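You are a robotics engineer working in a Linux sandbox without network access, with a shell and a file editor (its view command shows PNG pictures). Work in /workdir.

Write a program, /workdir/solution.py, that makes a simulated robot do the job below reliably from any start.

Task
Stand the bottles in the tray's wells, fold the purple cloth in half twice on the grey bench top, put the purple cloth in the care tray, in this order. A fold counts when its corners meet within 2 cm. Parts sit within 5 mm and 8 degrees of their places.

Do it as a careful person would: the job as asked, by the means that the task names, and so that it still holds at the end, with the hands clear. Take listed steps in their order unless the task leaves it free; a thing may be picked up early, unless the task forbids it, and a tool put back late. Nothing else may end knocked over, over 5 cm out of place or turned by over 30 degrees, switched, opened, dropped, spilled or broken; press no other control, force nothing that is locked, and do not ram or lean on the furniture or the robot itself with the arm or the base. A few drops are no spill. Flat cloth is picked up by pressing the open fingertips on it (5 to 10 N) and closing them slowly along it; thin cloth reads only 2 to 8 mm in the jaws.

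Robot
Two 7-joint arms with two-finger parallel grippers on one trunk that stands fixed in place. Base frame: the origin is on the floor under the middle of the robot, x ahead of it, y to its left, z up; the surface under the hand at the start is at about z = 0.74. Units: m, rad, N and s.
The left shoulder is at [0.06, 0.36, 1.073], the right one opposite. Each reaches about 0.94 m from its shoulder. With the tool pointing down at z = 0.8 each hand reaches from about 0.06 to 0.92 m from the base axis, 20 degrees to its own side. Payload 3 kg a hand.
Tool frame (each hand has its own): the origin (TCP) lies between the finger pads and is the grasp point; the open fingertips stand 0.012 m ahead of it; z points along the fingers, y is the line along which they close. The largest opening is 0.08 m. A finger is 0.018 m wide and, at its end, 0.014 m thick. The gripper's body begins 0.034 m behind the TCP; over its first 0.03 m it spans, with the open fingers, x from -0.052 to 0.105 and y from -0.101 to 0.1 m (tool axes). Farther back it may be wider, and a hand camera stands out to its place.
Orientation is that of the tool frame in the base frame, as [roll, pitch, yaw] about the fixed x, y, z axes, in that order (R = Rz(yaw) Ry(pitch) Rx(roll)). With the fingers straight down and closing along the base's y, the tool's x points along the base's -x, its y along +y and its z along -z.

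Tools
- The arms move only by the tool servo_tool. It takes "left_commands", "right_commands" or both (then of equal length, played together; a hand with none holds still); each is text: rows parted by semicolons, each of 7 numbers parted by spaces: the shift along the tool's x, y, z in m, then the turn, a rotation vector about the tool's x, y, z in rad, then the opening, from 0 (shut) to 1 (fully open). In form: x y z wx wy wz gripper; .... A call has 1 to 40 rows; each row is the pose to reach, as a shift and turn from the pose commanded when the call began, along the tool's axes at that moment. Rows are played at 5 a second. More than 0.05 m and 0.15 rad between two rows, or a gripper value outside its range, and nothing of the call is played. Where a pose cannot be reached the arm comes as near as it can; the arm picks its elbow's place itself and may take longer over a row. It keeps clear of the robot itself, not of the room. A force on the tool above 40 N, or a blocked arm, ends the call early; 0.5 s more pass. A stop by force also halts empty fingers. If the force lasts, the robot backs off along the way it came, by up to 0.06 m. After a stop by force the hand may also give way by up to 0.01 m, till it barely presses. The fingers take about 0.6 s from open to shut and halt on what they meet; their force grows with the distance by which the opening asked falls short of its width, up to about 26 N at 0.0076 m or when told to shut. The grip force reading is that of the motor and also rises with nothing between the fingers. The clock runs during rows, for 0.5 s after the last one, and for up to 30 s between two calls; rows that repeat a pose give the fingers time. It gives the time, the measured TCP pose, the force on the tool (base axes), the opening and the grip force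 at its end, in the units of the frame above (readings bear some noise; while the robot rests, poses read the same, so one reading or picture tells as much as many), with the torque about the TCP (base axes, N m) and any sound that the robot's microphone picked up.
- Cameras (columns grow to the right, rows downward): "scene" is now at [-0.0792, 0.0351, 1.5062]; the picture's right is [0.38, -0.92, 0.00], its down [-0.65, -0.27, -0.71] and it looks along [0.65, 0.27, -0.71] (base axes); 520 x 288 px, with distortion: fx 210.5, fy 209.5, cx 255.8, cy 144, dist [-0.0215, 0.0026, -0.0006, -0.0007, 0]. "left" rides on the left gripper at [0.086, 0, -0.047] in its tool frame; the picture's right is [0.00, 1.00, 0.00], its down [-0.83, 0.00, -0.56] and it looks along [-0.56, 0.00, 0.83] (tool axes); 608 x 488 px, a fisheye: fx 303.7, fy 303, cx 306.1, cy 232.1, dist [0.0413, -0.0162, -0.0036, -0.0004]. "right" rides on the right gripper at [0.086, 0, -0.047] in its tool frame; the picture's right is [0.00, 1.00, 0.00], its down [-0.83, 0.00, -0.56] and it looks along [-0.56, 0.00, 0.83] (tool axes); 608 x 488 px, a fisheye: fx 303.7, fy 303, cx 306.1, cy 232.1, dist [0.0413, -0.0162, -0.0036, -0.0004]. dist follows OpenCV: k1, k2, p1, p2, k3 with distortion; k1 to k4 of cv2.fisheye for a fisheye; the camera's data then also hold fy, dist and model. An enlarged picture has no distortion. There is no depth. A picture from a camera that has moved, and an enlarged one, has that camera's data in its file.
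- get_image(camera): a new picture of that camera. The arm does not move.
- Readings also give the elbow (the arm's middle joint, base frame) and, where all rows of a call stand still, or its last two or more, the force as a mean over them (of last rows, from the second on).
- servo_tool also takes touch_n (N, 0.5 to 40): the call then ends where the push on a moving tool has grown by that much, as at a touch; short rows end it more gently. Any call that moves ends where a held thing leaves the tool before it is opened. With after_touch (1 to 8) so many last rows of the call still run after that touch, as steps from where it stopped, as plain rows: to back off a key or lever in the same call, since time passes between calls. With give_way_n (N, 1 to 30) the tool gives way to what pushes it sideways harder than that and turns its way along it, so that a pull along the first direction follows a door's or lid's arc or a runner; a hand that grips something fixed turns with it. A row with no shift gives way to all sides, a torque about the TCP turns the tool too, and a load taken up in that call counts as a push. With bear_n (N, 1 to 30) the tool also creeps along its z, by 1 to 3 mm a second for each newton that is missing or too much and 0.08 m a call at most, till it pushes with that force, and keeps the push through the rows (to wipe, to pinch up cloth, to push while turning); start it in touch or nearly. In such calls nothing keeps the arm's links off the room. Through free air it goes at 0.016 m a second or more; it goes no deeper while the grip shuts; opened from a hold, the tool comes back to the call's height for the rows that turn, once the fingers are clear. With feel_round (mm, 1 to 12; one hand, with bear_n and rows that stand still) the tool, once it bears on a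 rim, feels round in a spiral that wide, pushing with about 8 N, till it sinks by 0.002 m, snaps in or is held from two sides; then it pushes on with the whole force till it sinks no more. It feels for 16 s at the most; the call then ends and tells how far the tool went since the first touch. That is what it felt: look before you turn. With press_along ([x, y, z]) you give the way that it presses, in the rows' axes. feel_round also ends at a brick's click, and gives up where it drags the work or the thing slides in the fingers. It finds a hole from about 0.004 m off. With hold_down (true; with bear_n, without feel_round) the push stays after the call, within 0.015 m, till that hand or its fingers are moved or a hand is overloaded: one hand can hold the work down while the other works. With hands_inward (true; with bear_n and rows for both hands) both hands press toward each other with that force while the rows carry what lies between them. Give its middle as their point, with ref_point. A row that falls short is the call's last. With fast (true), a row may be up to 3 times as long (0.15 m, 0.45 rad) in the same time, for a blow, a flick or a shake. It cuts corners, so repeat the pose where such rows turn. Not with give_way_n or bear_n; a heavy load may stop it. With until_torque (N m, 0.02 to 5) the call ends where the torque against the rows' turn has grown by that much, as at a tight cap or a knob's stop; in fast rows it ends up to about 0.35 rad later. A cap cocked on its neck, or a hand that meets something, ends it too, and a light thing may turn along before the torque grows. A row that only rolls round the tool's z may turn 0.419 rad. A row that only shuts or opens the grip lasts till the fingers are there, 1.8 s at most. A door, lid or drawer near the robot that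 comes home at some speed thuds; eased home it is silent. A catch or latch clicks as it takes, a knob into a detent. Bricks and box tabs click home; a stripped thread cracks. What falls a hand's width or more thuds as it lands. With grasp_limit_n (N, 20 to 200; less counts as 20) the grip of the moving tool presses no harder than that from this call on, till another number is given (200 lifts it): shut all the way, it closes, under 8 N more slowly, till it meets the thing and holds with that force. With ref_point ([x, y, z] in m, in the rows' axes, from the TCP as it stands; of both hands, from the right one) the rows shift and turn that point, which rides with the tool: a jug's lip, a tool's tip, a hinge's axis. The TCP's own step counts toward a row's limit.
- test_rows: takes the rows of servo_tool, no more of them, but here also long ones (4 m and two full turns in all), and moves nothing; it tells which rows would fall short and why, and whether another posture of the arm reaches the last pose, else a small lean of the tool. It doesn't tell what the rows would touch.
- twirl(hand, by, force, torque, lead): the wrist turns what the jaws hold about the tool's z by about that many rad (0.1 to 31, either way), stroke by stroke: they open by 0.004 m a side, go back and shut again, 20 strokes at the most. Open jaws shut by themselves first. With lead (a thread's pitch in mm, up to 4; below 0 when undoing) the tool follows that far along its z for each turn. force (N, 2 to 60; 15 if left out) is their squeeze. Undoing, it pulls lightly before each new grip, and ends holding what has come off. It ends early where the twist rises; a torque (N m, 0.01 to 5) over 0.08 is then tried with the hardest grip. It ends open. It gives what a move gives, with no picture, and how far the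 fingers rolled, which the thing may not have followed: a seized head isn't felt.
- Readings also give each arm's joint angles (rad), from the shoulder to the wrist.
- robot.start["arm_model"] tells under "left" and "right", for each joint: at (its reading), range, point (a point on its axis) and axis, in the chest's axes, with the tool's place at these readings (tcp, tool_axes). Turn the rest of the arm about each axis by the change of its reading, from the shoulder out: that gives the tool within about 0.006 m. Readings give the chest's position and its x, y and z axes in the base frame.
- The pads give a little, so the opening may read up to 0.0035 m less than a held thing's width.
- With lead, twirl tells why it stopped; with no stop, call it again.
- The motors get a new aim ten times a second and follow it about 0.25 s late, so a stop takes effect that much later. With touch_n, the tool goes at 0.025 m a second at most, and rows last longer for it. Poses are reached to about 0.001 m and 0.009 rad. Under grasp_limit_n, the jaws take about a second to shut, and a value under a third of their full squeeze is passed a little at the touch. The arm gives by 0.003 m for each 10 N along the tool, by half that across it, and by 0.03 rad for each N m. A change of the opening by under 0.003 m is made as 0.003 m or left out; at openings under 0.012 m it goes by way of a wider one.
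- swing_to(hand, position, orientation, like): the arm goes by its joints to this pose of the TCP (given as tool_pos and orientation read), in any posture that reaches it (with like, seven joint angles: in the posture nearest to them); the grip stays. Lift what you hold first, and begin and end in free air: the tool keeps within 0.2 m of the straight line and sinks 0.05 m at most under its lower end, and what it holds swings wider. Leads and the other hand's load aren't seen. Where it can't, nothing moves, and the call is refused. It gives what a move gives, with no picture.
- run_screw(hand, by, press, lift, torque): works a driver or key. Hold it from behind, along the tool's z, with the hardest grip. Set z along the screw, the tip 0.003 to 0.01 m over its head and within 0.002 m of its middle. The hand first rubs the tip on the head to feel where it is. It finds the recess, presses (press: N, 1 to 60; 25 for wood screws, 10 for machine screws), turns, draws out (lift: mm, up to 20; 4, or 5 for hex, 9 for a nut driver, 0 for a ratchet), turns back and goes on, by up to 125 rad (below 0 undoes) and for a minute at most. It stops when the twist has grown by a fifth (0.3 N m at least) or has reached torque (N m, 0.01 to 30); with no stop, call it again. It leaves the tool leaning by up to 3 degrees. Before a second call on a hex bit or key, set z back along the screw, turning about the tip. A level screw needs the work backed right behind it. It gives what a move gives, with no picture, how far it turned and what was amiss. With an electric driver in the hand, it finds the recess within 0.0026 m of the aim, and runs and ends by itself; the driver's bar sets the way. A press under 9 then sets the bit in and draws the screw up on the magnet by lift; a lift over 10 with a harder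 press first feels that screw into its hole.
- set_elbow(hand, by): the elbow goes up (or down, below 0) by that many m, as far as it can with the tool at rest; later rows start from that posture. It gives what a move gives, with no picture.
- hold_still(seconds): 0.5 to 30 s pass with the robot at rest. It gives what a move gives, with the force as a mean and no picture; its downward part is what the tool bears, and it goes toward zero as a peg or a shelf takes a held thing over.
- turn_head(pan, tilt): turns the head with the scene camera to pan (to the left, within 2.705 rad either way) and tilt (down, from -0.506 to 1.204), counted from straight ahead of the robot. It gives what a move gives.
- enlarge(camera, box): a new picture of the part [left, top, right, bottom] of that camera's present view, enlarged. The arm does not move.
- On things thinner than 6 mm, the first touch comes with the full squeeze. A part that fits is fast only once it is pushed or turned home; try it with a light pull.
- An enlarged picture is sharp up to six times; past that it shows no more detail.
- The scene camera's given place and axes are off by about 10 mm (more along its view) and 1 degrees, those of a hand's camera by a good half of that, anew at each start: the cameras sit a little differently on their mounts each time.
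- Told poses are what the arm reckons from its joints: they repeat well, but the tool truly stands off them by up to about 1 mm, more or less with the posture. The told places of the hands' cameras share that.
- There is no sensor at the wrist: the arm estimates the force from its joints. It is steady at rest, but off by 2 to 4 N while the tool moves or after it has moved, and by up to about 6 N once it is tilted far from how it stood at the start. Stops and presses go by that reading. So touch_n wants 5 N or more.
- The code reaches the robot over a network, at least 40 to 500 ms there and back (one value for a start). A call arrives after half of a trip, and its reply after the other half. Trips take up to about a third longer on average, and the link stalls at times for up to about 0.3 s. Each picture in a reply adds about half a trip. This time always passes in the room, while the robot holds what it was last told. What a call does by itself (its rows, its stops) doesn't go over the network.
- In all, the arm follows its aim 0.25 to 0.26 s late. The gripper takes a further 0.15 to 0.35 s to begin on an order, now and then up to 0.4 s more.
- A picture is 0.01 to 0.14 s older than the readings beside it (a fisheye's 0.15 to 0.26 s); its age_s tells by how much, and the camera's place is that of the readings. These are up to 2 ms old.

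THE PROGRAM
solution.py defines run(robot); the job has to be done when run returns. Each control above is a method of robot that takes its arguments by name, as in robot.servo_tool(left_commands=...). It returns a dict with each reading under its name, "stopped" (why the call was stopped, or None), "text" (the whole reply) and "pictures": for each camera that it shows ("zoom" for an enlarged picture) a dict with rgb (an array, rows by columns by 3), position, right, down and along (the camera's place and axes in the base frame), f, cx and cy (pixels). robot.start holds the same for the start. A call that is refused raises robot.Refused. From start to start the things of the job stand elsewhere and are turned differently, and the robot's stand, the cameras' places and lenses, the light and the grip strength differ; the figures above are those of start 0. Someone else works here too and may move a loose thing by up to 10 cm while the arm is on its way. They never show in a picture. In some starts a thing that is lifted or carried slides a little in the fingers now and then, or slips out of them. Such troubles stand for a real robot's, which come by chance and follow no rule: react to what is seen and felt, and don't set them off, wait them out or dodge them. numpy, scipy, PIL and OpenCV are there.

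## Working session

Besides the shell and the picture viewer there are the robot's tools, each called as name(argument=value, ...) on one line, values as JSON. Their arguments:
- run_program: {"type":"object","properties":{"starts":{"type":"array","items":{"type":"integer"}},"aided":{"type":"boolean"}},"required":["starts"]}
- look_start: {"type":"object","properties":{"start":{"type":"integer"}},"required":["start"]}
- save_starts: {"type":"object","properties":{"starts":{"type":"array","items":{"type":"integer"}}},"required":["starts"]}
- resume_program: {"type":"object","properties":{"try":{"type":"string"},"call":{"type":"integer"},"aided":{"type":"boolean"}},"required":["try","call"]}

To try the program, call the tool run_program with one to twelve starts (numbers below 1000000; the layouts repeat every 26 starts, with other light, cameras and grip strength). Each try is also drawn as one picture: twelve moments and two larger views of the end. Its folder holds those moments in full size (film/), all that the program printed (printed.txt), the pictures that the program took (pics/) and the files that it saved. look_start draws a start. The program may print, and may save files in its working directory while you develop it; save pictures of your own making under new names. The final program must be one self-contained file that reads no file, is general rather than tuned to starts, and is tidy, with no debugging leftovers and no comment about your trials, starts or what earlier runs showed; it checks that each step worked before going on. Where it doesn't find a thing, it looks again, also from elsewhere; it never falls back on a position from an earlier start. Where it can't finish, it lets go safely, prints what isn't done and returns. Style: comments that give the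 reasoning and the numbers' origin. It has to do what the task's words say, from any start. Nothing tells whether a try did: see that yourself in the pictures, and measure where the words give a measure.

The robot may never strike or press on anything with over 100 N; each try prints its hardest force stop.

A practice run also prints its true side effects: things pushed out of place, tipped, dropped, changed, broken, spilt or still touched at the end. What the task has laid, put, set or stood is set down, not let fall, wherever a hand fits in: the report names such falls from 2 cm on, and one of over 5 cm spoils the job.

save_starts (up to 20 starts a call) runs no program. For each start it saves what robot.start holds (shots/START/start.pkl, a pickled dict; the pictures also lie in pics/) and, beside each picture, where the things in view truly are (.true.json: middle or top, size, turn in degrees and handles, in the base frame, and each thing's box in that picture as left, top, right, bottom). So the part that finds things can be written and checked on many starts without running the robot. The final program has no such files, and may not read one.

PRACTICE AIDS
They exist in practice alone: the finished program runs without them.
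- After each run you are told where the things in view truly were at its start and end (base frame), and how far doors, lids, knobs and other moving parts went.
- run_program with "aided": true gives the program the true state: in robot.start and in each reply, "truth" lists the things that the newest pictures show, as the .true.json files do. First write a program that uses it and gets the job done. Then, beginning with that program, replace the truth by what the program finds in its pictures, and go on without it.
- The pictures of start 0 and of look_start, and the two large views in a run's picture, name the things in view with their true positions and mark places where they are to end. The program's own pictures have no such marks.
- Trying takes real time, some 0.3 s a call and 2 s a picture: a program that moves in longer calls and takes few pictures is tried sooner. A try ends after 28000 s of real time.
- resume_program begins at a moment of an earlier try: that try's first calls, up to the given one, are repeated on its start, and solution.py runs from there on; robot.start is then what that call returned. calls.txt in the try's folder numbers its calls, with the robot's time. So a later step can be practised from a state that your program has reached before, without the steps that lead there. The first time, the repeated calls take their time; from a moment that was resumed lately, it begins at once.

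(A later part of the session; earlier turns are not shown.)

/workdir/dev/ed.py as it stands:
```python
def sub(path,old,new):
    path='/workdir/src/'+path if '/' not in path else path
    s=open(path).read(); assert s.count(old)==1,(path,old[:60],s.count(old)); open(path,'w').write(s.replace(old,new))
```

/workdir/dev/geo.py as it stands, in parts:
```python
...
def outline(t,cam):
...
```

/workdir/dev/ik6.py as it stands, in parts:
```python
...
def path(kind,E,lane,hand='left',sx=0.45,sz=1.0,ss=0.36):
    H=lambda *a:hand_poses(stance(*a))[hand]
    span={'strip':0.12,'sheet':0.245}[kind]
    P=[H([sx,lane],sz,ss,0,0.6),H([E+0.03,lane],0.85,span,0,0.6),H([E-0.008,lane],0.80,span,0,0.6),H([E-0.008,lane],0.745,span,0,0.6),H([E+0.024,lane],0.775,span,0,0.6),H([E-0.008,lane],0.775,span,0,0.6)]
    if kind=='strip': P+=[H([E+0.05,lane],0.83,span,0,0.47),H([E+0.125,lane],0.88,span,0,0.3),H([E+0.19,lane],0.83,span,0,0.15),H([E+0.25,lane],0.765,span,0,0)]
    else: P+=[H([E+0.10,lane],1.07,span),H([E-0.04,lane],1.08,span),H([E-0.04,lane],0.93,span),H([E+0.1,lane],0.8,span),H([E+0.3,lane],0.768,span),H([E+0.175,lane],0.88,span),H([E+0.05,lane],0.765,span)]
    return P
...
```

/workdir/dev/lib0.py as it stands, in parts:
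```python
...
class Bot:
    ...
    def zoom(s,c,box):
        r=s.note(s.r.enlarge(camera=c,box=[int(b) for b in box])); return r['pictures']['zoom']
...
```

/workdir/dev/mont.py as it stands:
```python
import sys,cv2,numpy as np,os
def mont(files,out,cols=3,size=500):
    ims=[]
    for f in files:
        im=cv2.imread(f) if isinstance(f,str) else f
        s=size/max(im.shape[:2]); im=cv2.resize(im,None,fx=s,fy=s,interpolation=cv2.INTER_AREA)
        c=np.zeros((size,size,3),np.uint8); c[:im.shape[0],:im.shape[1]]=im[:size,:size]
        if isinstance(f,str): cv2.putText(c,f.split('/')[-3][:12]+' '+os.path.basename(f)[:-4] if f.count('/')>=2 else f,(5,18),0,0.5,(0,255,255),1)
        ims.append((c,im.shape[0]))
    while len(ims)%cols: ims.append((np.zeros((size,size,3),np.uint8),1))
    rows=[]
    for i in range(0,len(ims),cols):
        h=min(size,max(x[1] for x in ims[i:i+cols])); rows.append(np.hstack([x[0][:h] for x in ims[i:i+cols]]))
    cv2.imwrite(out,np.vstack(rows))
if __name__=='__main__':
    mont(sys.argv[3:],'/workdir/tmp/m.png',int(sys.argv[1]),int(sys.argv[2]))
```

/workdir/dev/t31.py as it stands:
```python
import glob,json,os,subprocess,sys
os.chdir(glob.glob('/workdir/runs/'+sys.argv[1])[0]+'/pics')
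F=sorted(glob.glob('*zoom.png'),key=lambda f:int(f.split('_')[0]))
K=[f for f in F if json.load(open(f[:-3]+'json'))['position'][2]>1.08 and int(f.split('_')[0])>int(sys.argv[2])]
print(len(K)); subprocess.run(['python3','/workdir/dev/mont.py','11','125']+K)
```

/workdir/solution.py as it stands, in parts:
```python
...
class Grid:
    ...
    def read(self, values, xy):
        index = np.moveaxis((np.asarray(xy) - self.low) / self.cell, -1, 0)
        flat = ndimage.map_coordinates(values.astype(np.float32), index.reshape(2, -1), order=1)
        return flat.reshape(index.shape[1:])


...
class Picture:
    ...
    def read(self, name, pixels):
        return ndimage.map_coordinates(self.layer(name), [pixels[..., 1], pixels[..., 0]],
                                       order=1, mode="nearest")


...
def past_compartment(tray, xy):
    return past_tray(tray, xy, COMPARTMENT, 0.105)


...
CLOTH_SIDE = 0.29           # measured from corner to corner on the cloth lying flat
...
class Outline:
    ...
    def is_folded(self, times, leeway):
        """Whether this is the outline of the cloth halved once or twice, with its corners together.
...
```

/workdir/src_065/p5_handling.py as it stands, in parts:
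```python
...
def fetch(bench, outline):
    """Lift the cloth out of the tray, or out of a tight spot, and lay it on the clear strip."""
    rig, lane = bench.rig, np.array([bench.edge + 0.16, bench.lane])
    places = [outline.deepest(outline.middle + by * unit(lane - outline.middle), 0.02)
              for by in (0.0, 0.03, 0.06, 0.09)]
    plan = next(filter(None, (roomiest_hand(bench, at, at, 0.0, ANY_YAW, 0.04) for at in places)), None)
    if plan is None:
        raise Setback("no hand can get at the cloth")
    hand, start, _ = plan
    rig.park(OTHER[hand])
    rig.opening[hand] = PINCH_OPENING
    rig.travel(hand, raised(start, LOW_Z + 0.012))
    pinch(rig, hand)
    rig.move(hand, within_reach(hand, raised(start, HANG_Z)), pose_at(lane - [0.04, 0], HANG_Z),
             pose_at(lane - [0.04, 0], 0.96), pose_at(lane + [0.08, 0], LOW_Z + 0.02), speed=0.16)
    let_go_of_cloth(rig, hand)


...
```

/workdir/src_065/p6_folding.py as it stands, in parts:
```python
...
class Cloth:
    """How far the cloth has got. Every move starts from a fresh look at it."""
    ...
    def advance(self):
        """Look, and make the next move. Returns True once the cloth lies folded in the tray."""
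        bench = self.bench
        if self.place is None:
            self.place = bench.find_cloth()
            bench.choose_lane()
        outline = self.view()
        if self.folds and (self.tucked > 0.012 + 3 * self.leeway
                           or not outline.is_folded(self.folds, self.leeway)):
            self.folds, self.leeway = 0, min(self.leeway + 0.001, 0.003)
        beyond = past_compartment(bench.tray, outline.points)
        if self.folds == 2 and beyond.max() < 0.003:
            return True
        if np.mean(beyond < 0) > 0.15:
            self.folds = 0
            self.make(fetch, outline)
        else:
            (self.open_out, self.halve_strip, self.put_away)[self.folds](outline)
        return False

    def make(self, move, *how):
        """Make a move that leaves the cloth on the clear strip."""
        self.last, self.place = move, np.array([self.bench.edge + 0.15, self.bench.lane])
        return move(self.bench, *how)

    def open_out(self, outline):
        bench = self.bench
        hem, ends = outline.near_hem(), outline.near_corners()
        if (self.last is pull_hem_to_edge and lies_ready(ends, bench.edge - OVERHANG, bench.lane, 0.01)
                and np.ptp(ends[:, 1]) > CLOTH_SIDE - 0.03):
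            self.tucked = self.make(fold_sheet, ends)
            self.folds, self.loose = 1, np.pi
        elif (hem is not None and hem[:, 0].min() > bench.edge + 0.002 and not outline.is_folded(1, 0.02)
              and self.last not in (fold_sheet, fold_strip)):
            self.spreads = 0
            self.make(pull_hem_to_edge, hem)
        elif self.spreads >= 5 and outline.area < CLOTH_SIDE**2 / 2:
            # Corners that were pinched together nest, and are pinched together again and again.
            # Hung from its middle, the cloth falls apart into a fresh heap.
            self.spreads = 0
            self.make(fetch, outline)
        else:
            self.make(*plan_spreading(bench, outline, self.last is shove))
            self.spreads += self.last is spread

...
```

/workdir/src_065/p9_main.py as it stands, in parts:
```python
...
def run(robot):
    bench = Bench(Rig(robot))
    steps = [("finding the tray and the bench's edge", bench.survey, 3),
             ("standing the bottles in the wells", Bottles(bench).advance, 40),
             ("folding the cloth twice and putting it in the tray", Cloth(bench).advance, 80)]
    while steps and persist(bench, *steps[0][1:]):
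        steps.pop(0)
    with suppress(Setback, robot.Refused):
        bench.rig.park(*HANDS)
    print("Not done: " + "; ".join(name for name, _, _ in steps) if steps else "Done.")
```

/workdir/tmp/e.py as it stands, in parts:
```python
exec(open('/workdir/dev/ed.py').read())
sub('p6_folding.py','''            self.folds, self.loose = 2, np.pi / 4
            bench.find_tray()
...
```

View /workdir/tmp/m.png

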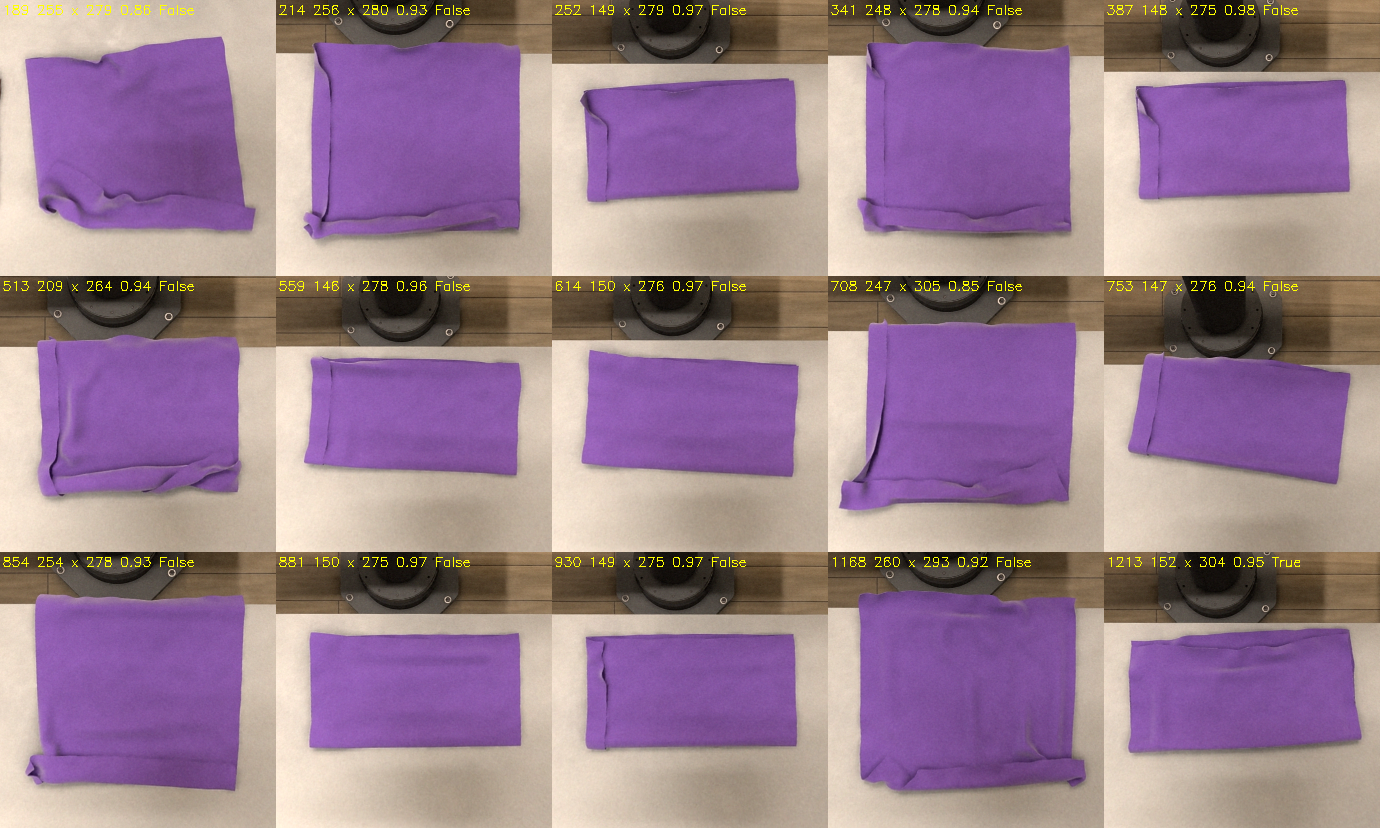

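```bash
cd /workdir && python3 dev/t31.py 066_start133 130; cp tmp/m.png tmp/a.png; python3 dev/t31.py 066_start128 130;  python3 -c "
import cv2,numpy as np
a=cv2.imread('tmp/a.png');b=cv2.imread('tmp/m.png');cv2.imwrite('tmp/m.png',np.vstack([a,b]))"
```

```text
39
35
```

View /workdir/tmp/m.png

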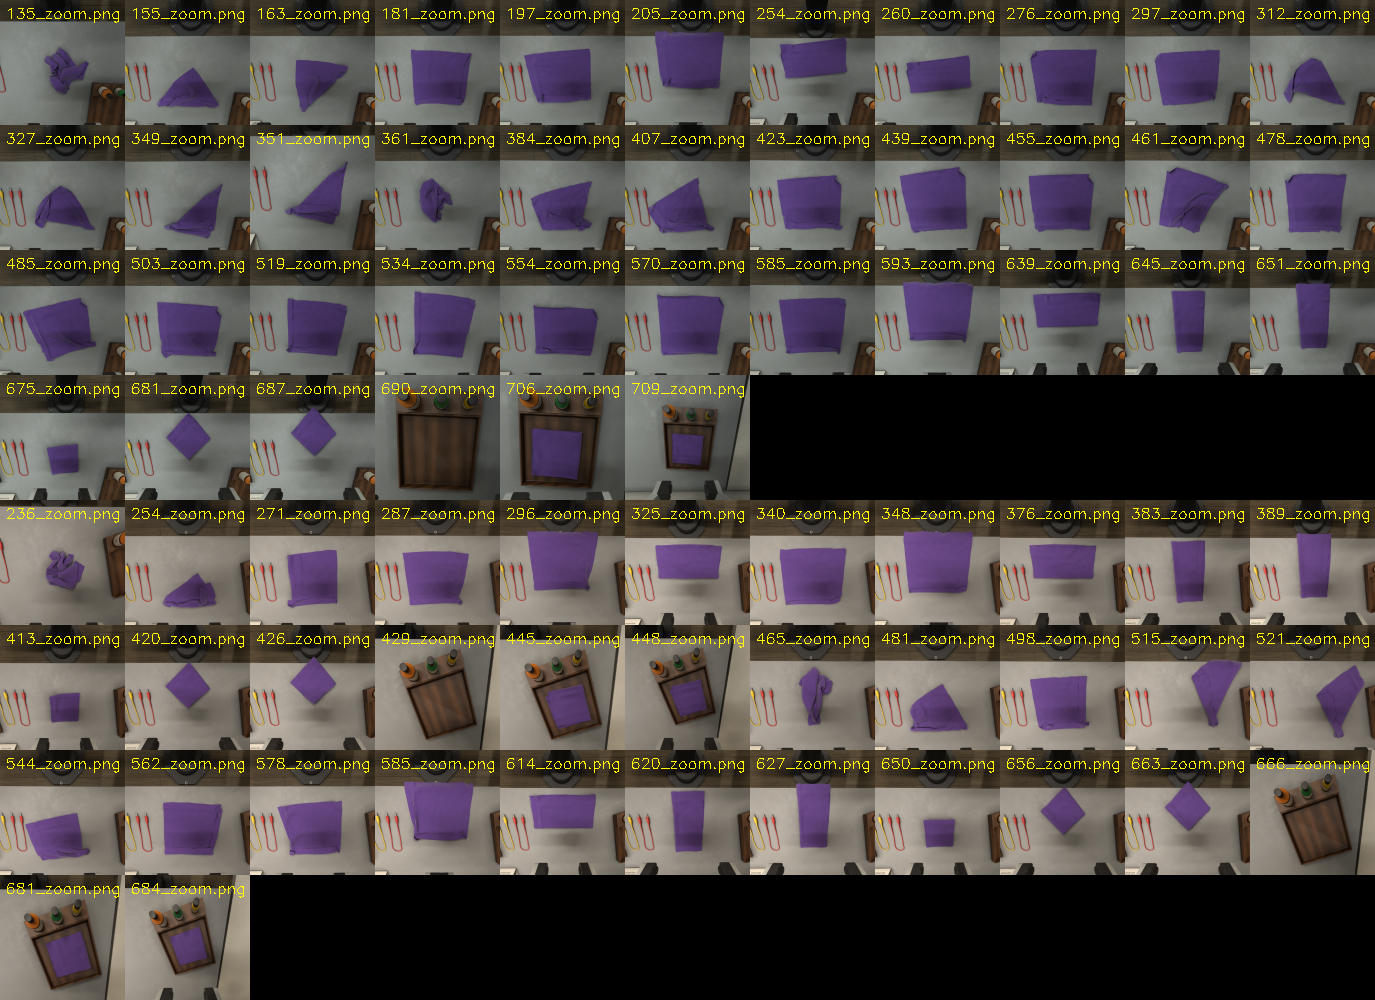

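```bash
cd /workdir && python3 - <<'EOF'
exec(open('/workdir/dev/ed.py').read())
sub('p6_folding.py','''        if self.folds and (self.tucked > 0.012 + 3 * self.leeway
                           or not outline.is_folded(self.folds, self.leeway)):
            self.folds, self.leeway = 0, min(self.leeway + 0.001, 0.003)
        beyond = past_compartment(bench.tray, outline.points)
        if self.folds == 2 and beyond.max() < 0.003:
            return True
        if np.mean(beyond < 0) > 0.15:
            self.folds = 0
            self.make(fetch, outline)
        else:
            (self.open_out, self.halve_strip, self.put_away)[self.folds](outline)
        return False
''','''        beyond = past_compartment(bench.tray, outline.points)
        afresh = np.mean(beyond < 0) > 0.15
        if self.folds and (self.tucked > 0.012 + 3 * self.leeway
                           or not outline.is_folded(self.folds, self.leeway)):
            # A half is simply spread again, unless that has been tried; a quarter won't open so.
            afresh = afresh or self.folds == 2 or self.leeway > 0
            self.folds, self.leeway = 0, min(self.leeway + 0.001, 0.003)
        if self.folds == 2 and beyond.max() < 0.003:
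            return True
        if afresh or self.spreads >= 5 and outline.area < CLOTH_SIDE**2 / 2:
            # A rolled hem outlasts spreading, and so do corners that were pinched together.
            # Hung by its middle, the cloth sheds both and falls into a fresh heap.
            self.folds = self.spreads = 0
            self.make(fetch, outline)
        else:
            (self.open_out, self.halve_strip, self.put_away)[self.folds](outline)
        return False
''')
sub('p6_folding.py','''        elif self.spreads >= 5 and outline.area < CLOTH_SIDE**2 / 2:
            # Corners that were pinched together nest, and are pinched together again and again.
            # Hung from its middle, the cloth falls apart into a fresh heap.
            self.spreads = 0
            self.make(fetch, outline)
''','')
sub('p9_main.py','Cloth(bench).advance, 80)','Cloth(bench).advance, 120)')
for f in ('p5_handling.py','p6_folding.py'):
    if 'Lift the cloth out of the tray' in open('src/'+f).read():
        sub(f,'"""Lift the cloth out of the tray, or out of a tight spot, and lay it on the clear strip."""','"""Lift the cloth by its middle, from the tray or anywhere else, and lay it on the clear strip."""')
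EOF
python3 dev/final.py; python3 dev/names.py solution.py x; awk 'length>110' solution.py | wc -l; cp solution.py final_067.py; dev/mk.sh h2.py e10.py
python3 - <<'EOF'
import glob,os
Z=sorted(int(os.path.basename(f).split('_')[0]) for f in glob.glob('/workdir/runs/066_start130/pics/*zoom.png'))
E=[l.split()[0] for l in open('/workdir/runs/066_start130/calls.txt') if 'enlarge' in l]
print([(z,e) for z,e in zip(Z,E) if z in (205,214,252,334,341)])
EOF
```

```text
unused ['run']
0
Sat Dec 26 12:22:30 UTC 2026
[(205, '170'), (214, '178'), (252, '213'), (334, '288'), (341, '295')]
```

resume_program(try="066_start130", call=170, aided=true)

```text
start 130: the program ran to its end; ended at 2046 s after 766 calls; force stops 0; side effects: none; picture: runs/067_start130/film.png
truly, at the start (base frame, m): care tray middle [0.67, 0.457, 0.755], turned 95.0 degrees; polish bottle middle [0.634, -0.049, 0.795], turned 98.0 degrees; cleaner bottle middle [0.615, 0.04, 0.789], turned 89.0 degrees; oil bottle middle [0.692, -0.035, 0.783], turned 64.0 degrees; purple cloth middle [0.588, 0.246, 0.758], its own corners [[0.495, 0.262, 0.741], [0.497, 0.189, 0.747], [0.644, 0.268, 0.743], [0.565, 0.346, 0.771]], 23% lying open; grey bench top top [0.699, -0.367, 0.74], turned -90.0 degrees; tray top [0.698, 0.459, 0.745], turned 95.0 degrees; red lead middle [0.581, -0.145, 0.743]; red plug middle [0.481, -0.125, 0.746], turned -90.0 degrees; yellow lead middle [0.58, -0.23, 0.743]; red plug middle [0.481, -0.165, 0.746], turned -90.0 degrees; yellow plug middle [0.481, -0.21, 0.746], turned -90.0 degrees; yellow plug middle [0.481, -0.25, 0.746], turned -90.0 degrees
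truly, at the end (base frame, m): care tray middle [0.67, 0.457, 0.755], turned 95.0 degrees; polish bottle middle [0.567, 0.378, 0.8], turned 101.0 degrees; cleaner bottle middle [0.56, 0.451, 0.794], turned 50.0 degrees; oil bottle middle [0.554, 0.518, 0.788], turned 22.0 degrees; purple cloth middle [0.703, 0.463, 0.751], its own corners [[0.767, 0.389, 0.748], [0.77, 0.412, 0.753], [0.784, 0.401, 0.747], [0.77, 0.397, 0.757]], 26% lying open; grey bench top top [0.699, -0.367, 0.74], turned -90.0 degrees; tray top [0.698, 0.459, 0.745], turned 95.0 degrees; blue plug middle [0.481, -0.62, 0.746], turned -90.0 degrees; blue plug middle [0.481, -0.66, 0.746], turned -90.0 degrees; orange lead middle [0.46, -0.46, 0.743]; green plug middle [0.481, -0.705, 0.746], turned -90.0 degrees; green plug middle [0.481, -0.745, 0.746], turned -90.0 degrees; blue lead middle [0.58, -0.64, 0.743]; teal block middle [0.435, -0.83, 0.77], turned -90.0 degrees; tape tray middle [0.22, 0.724, 0.757], turned 0.0 degrees; orange plug middle [0.44, -0.361, 0.746], turned 180.0 degrees
Setback: stopped in row 3 (left hand): the held thing left the tool; the commanded pose is now the measured one
Done.
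```

```bash
cd /workdir && cp final_067.py solution.py; grep -E "^(spread|fetch|shove|pull_hem|fold_s|stow|Setback)" runs/067_start130/log.txt | awk '{print $1}' | tr '\n' ' '
```

```text
pull_hem_to_edge shove spread pull_hem_to_edge fold_sheet spread pull_hem_to_edge fold_sheet fetch spread spread spread shove spread shove spread fetch spread spread pull_hem_to_edge fold_sheet fetch spread spread spread spread spread fetch spread spread spread pull_hem_to_edge fold_sheet shove shove fold_strip shove shove stow 
```

```bash
cd /workdir && cat dev/e10.py | head -40; grep -n -E "^(fold_s|stow|shove|is_folded|VIEW|view|CORN)" runs/067_start130/log.txt | tail -24 | cut -c1-200; ls runs/067_start130/pics | grep zoom.png | sort -n | tail -32 | tr '\n' ' '
```

```text
_run=run
watch("held_bottle","spot_bottle",'best_fit','plan_righting','set_in_well','fetch','stands_in_well')
_cl=Bench.choose_lane
def cl(self): _cl(self); log('LANE',self.edge,self.lane,self.tray)
Bench.choose_lane=cl
_lgs=let_go_safely
def let_go_safely(bench):
    import sys
    log('SETBACK',sys.exc_info()[1],f'#{bench.rig.robot.n}'); _lgs(bench)
_cr=carrying_route
def carrying_route(bench,hand,bottle,a,b):
    r=_cr(bench,hand,bottle,a,b); log('CARRY',hand,bottle.name,np.round(1000*(r[:,2]-bottle.grip_height-BENCH_Z)).astype(int).tolist()); return r
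def run(robot):
    _run(Spy(robot))
_cf=Rig.can_follow
def cf(self,hand,poses):
    r=_cf(self,hand,poses); log('CAN',hand,r,poses[3],poses[-2]); return r
Rig.can_follow=cf
874:VIEW v24 #501 f0 t=1443 area 0.44 rect 206 x 254 fill 0.71 [[669,-53,6],[642,-36,18],[623,194,1],[484,138,1]] gaps 34 231 150 266 251 236
908:VIEW v25 #519 f0 t=1492 area 0.73 rect 258 x 265 fill 0.90 [[417,-60,5],[417,182,3],[632,143,8],[622,-7,2]] gaps 242 219 150 212 296 279
941:VIEW v26 #536 f0 t=1535 area 0.80 rect 260 x 282 fill 0.92 [[638,-50,25],[621,186,2],[410,203,21],[409,-43,1]] gaps 238 213 247 230 341 312
968:VIEW v27 #552 f0 t=1575 area 0.50 rect 225 x 273 fill 0.68 [[622,-71,10],[601,169,2],[426,107,28],[598,-67,3]] gaps 241 187 246 25 265 236
1000:VIEW v28 #568 f0 t=1618 area 0.44 rect 228 x 300 fill 0.55 [[524,4,1],[663,205,20],[454,87,28],[645,-68,1]] gaps 245 240 247 141 112 274
1017:VIEW v29 #580 f0 t=1646 area 0.20 rect 140 x 196 fill 0.63 [[478,-9,1],[509,91,11],[534,49,18],[558,104,3]] gaps 105 49 62 138 82 51
1051:VIEW v30 #598 f0 t=1696 area 0.40 rect 188 x 271 fill 0.66 [[642,-52,2],[467,148,10],[574,88,24],[559,144,4]] gaps 266 123 61 213 157 92
1089:VIEW v31 #620 f0 t=1752 area 0.83 rect 272 x 277 fill 0.92 [[632,-50,7],[656,220,17],[408,190,22],[409,-53,1]] gaps 271 250 244 223 329 369
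1122:VIEW v32 #637 f0 t=1797 area 0.87 rect 256 x 293 fill 0.98 [[410,-84,6],[409,199,10],[630,192,29],[623,-74,3]] gaps 283 222 267 213 354 347
1136:VIEW v33 #645 f0 t=1816 area 0.86 rect 256 x 292 fill 0.97 [[335,-60,2],[337,220,2],[562,211,29],[552,-54,3]] gaps 280 227 266 217 355 348
1195:fold_sheet ([[ 0.336  0.231] [ 0.336 -0.061]]) -> 0.0094
1201:VIEW v34 #679 f1 t=1875 area 0.52 rect 149 x 297 fill 0.98 [[379,-48,9],[391,222,8],[388,240,4],[376,-48,1]] gaps 270 19 288 9 288 271
1206:shove ([0.454 0.095], [0.511 0.084], -1.5416, 1.5416) -> None
1211:VIEW v35 #686 f1 t=1893 area 0.52 rect 150 x 296 fill 0.98 [[359,143,8],[630,166,8],[647,172,3],[358,146,1]] gaps 272 19 290 8 289 273
1216:shove ([0.452 0.085], [0.426 0.084], -0.0617, 0.0975) -> None
1221:VIEW v36 #693 f1 t=1909 area 0.52 rect 150 x 299 fill 0.97 [[336,150,7],[610,155,9],[628,160,4],[336,153,-3]] gaps 274 19 292 10 292 274
1271:fold_strip ([[0.334 0.154] [0.338 0.008] [0.632 0.018] [0.626 0.162]]) -> None
1278:VIEW v37 #724 f2 t=1958 area 0.26 rect 148 x 156 fill 0.96 [[623,159,1],[601,152,5],[618,160,1],[618,164,7]] gaps 23 19 7 9 5 21
1283:shove ([0.556 0.093], [0.444 0.084], 2.2804, -0.7096) -> None
1289:VIEW v38 #732 f2 t=1979 area 0.27 rect 150 x 156 fill 0.96 [[350,92,1],[370,80,5],[353,88,1],[351,84,8]] gaps 24 19 8 11 5 20
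1294:shove ([0.446 0.084], [0.424 0.084], 0.0133, 1.5575) -> None
1300:VIEW v39 #740 f2 t=1992 area 0.27 rect 150 x 156 fill 0.96 [[328,91,0],[348,79,5],[331,87,1],[329,83,7]] gaps 24 19 7 11 5 20
1324:stow ([0.327 0.084]) -> None
1336:VIEW v40 #765 f2 t=2043 area 0.27 rect 153 x 159 fill 0.95 [[767,389,8],[770,412,13],[784,401,7],[770,397,17]] gaps 24 19 18 12 21 16
781_zoom.png 793_zoom.png 811_zoom.png 833_zoom.png 850_zoom.png 858_zoom.png 869_zoom.png 870_zoom.png 876_zoom.png 877_zoom.png 880_zoom.png 881_zoom.png 884_zoom.png 885_zoom.png 892_zoom.png 899_zoom.png 906_zoom.png 917_zoom.png 918_zoom.png 920_zoom.png 921_zoom.png 924_zoom.png 925_zoom.png 928_zoom.png 929_zoom.png 937_zoom.png 945_zoom.png 953_zoom.png 957_zoom.png 966_zoom.png 975_zoom.png 978_zoom.png 
```

```bash
cd /workdir/runs/067_start130/pics && python3 /workdir/dev/mont.py 4 330 858_zoom.png 869_zoom.png 870_zoom.png 876_zoom.png 877_zoom.png 884_zoom.png 885_zoom.png 892_zoom.png 906_zoom.png 937_zoom.png 953_zoom.png 975_zoom.png
```

```text
(no output)
```

View /workdir/tmp/m.png

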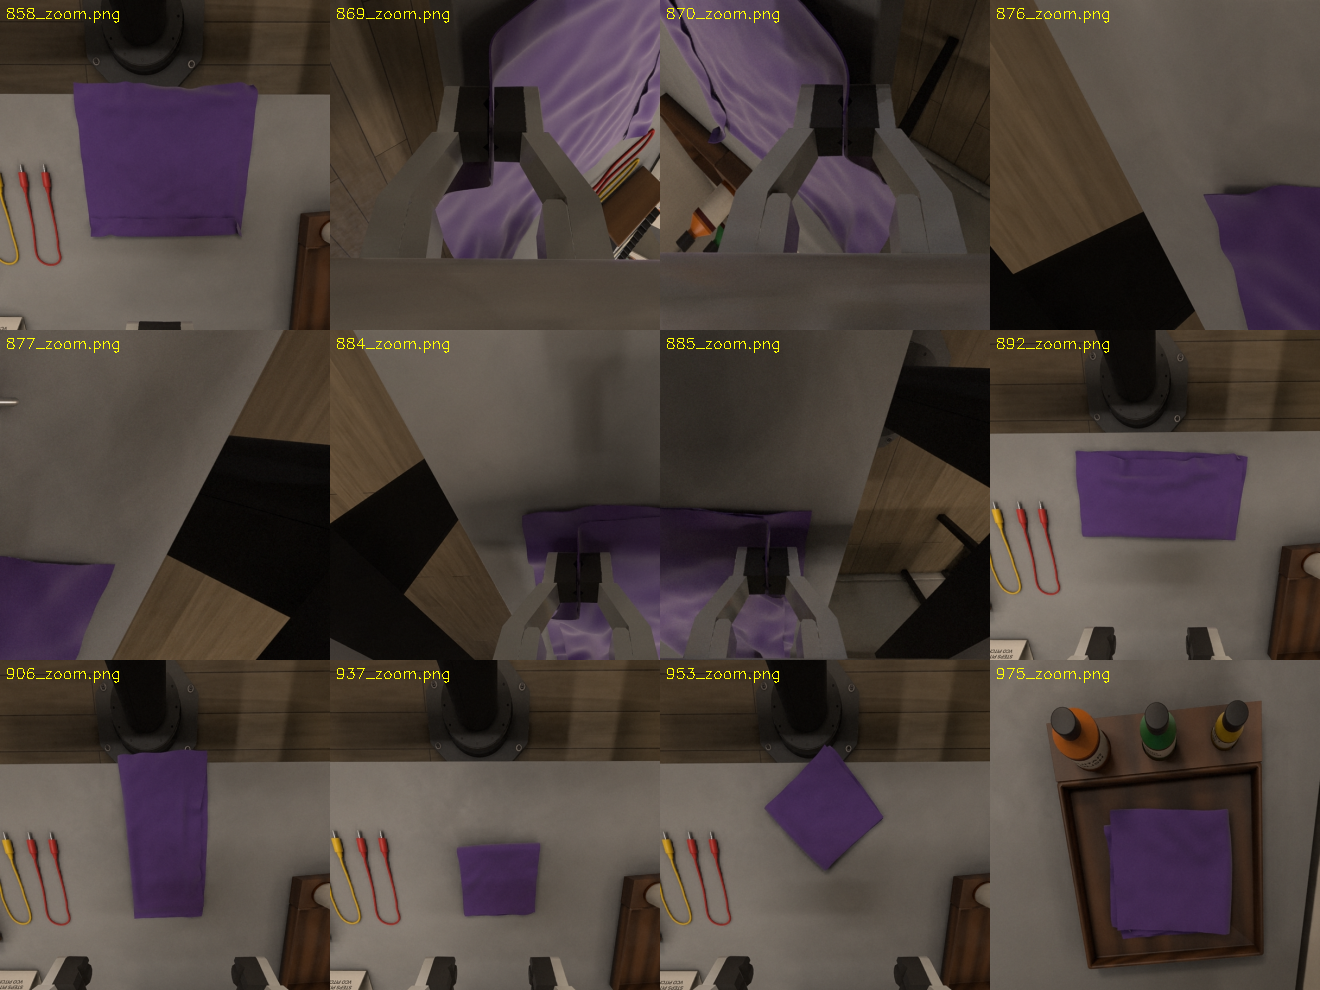

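```bash
cd /workdir && grep -E "^(fold_s|fetch|VIEW)" runs/067_start130/log.txt | sed -E 's/\[\[.*\]\]//; s/#[0-9]+ //; s/t=[0-9]+ //' | cut -c1-90 | head -32
```

```text
VIEW v0 f0 area 0.80 rect 257 x 283 fill 0.92  gaps 263 210 270 205 351 324
VIEW v1 f0 area 0.80 rect 256 x 284 fill 0.92  gaps 261 209 269 208 352 321
VIEW v2 f0 area 0.79 rect 256 x 283 fill 0.92  gaps 258 208 269 207 351 319
VIEW v3 f0 area 0.83 rect 266 x 273 fill 0.96  gaps 245 232 249 232 342 335
VIEW v4 f0 area 0.82 rect 263 x 276 fill 0.95  gaps 245 232 250 237 345 336
fold_sheet () -> 0.0300
VIEW v5 f1 area 0.48 rect 152 x 276 fill 0.96  gaps 242 12 247 5 242 247
VIEW v6 f0 area 0.57 rect 184 x 287 fill 0.90  gaps 248 81 264 48 292 232
VIEW v7 f0 area 0.55 rect 182 x 289 fill 0.89  gaps 247 84 266 47 293 232
fold_sheet () -> 0.0274
VIEW v8 f1 area 0.48 rect 150 x 276 fill 0.97  gaps 244 11 246 5 250 241
fetch (Outline) -> None
VIEW v9 f0 area 0.21 rect 141 x 161 fill 0.77  gaps 49 64 64 51 91 26
VIEW v10 f0 area 0.23 rect 154 x 166 fill 0.75  gaps 70 91 41 30 32 61
VIEW v11 f0 area 0.30 rect 168 x 231 fill 0.65  gaps 98 125 173 39 205 79
VIEW v12 f0 area 0.41 rect 210 x 326 fill 0.50  gaps 198 245 222 262 302 72
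VIEW v13 f0 area 0.41 rect 205 x 340 fill 0.50  gaps 192 257 240 257 318 69
VIEW v14 f0 area 0.38 rect 158 x 360 fill 0.56  gaps 111 259 218 146 357 86
VIEW v15 f0 area 0.37 rect 158 x 359 fill 0.55  gaps 110 254 215 145 355 76
VIEW v16 f0 area 0.19 rect 97 x 324 fill 0.52  gaps 110 241 211 143 318 41
fetch (Outline) -> None
VIEW v17 f0 area 0.26 rect 133 x 214 fill 0.76  gaps 104 98 128 139 29 123
VIEW v18 f0 area 0.79 rect 267 x 298 fill 0.84  gaps 236 283 186 213 362 273
VIEW v19 f0 area 0.82 rect 267 x 277 fill 0.93  gaps 236 269 239 209 320 350
VIEW v20 f0 area 0.81 rect 265 x 277 fill 0.93  gaps 237 271 234 211 318 352
fold_sheet () -> 0.0346
VIEW v21 f1 area 0.48 rect 151 x 278 fill 0.97  gaps 239 12 243 14 239 243
fetch (Outline) -> None
VIEW v22 f0 area 0.21 rect 137 x 166 fill 0.77  gaps 51 71 46 73 118 31
VIEW v23 f0 area 0.24 rect 164 x 177 fill 0.69  gaps 48 149 78 99 177 72
VIEW v24 f0 area 0.44 rect 206 x 254 fill 0.71  gaps 34 231 150 266 251 236
VIEW v25 f0 area 0.73 rect 258 x 265 fill 0.90  gaps 242 219 150 212 296 279
```

```bash
cd /workdir && cat > dev/t33.py <<'EOF'
import glob,re,numpy as np
N=lambda s:np.array([float(x) for x in re.findall(r'-?\d+\.?\d*',s)])
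R=[]
for f in sorted(glob.glob('/workdir/runs/0[56]*/log.txt')):
    if int(f.split('/')[-2][:3])<55: continue
    L=[l for l in open(f) if re.match('pull_hem|fold_sheet|VIEW',l)]
    for i,l in enumerate(L):
        if l.startswith('fold_sheet') and i>=2 and L[i-2].startswith('pull') and i+1<len(L) and 'rect' in L[i+1]:
            h=N(L[i-2].split('->')[0])[:4].reshape(2,2); e=N(l.split('->')[0])[:4].reshape(2,2)
            rect=N(L[i+1].split('rect')[1])[:2]; g=np.sort(N(L[i+1].split('gaps')[1]))
            R.append((round(1000*np.linalg.norm(h[0]-h[1])),round(1000*(e[0,1]-e[1,1])),int(rect[1]),int(g[1]),f.split('/')[-2][:3]+f.split('start')[1][:-8]))
R.sort(); print(len(R)); print(' '.join('%d/%d/%d/%d'%r[:4] for r in R))
EOF
python3 dev/t33.py
```

```text
40
263/261/278/14 264/270/276/11 267/273/276/12 273/269/297/16 279/279/281/31 280/288/307/14 283/289/302/8 284/290/299/7 285/285/299/10 285/285/303/12 285/287/304/9 285/288/299/12 285/290/304/14 286/283/305/20 286/286/298/8 287/287/302/13 287/291/302/8 287/291/303/20 287/292/297/19 288/288/297/6 289/286/302/6 289/287/297/6 289/289/301/11 289/292/301/6 289/293/300/9 289/293/302/6 289/294/306/11 290/289/304/14 290/290/298/6 290/290/300/34 290/293/298/8 290/294/301/13 291/291/302/9 291/294/305/12 292/288/300/5 292/291/300/8 292/293/298/9 292/294/305/9 293/293/304/9 294/294/300/9
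```

```bash
cd /workdir && ls && cmp solution.py final_067.py; cmp solution.py final_063.py; wc final_063.py; diff final_063.py final_067.py
```

```text
dev
final_063.py
final_067.py
pics
runs
shots
solution.py
src
src_058
src_062
src_065
start0
tmp
solution.py final_063.py differ: byte 76558, line 1620
 2095 12225 99436 final_063.py
1620c1620
<     """Lift the cloth out of the tray, or out of a tight spot, and lay it on the clear strip."""
---
>     """Lift the cloth by its middle, from the tray or anywhere else, and lay it on the clear strip."""
1961a1962,1963
>         beyond = past_compartment(bench.tray, outline.points)
>         afresh = np.mean(beyond < 0) > 0.15
1963a1966,1967
>             # A half is simply spread again, unless that has been tried; a quarter won't open so.
>             afresh = afresh or self.folds == 2 or self.leeway > 0
1965d1968
<         beyond = past_compartment(bench.tray, outline.points)
1968,1969c1971,1974
<         if np.mean(beyond < 0) > 0.15:
<             self.folds = 0
---
>         if afresh or self.spreads >= 5 and outline.area < CLOTH_SIDE**2 / 2:
>             # A rolled hem outlasts spreading, and so do corners that were pinched together.
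>             # Hung by its middle, the cloth sheds both and falls into a fresh heap.
>             self.folds = self.spreads = 0
1991,1995d1995
<         elif self.spreads >= 5 and outline.area < CLOTH_SIDE**2 / 2:
<             # Corners that were pinched together nest, and are pinched together again and again.
<             # Hung from its middle, the cloth falls apart into a fresh heap.
<             self.spreads = 0
<             self.make(fetch, outline)
2090c2090
<              ("folding the cloth twice and putting it in the tray", Cloth(bench).advance, 80)]
---
>              ("folding the cloth twice and putting it in the tray", Cloth(bench).advance, 120)]
```

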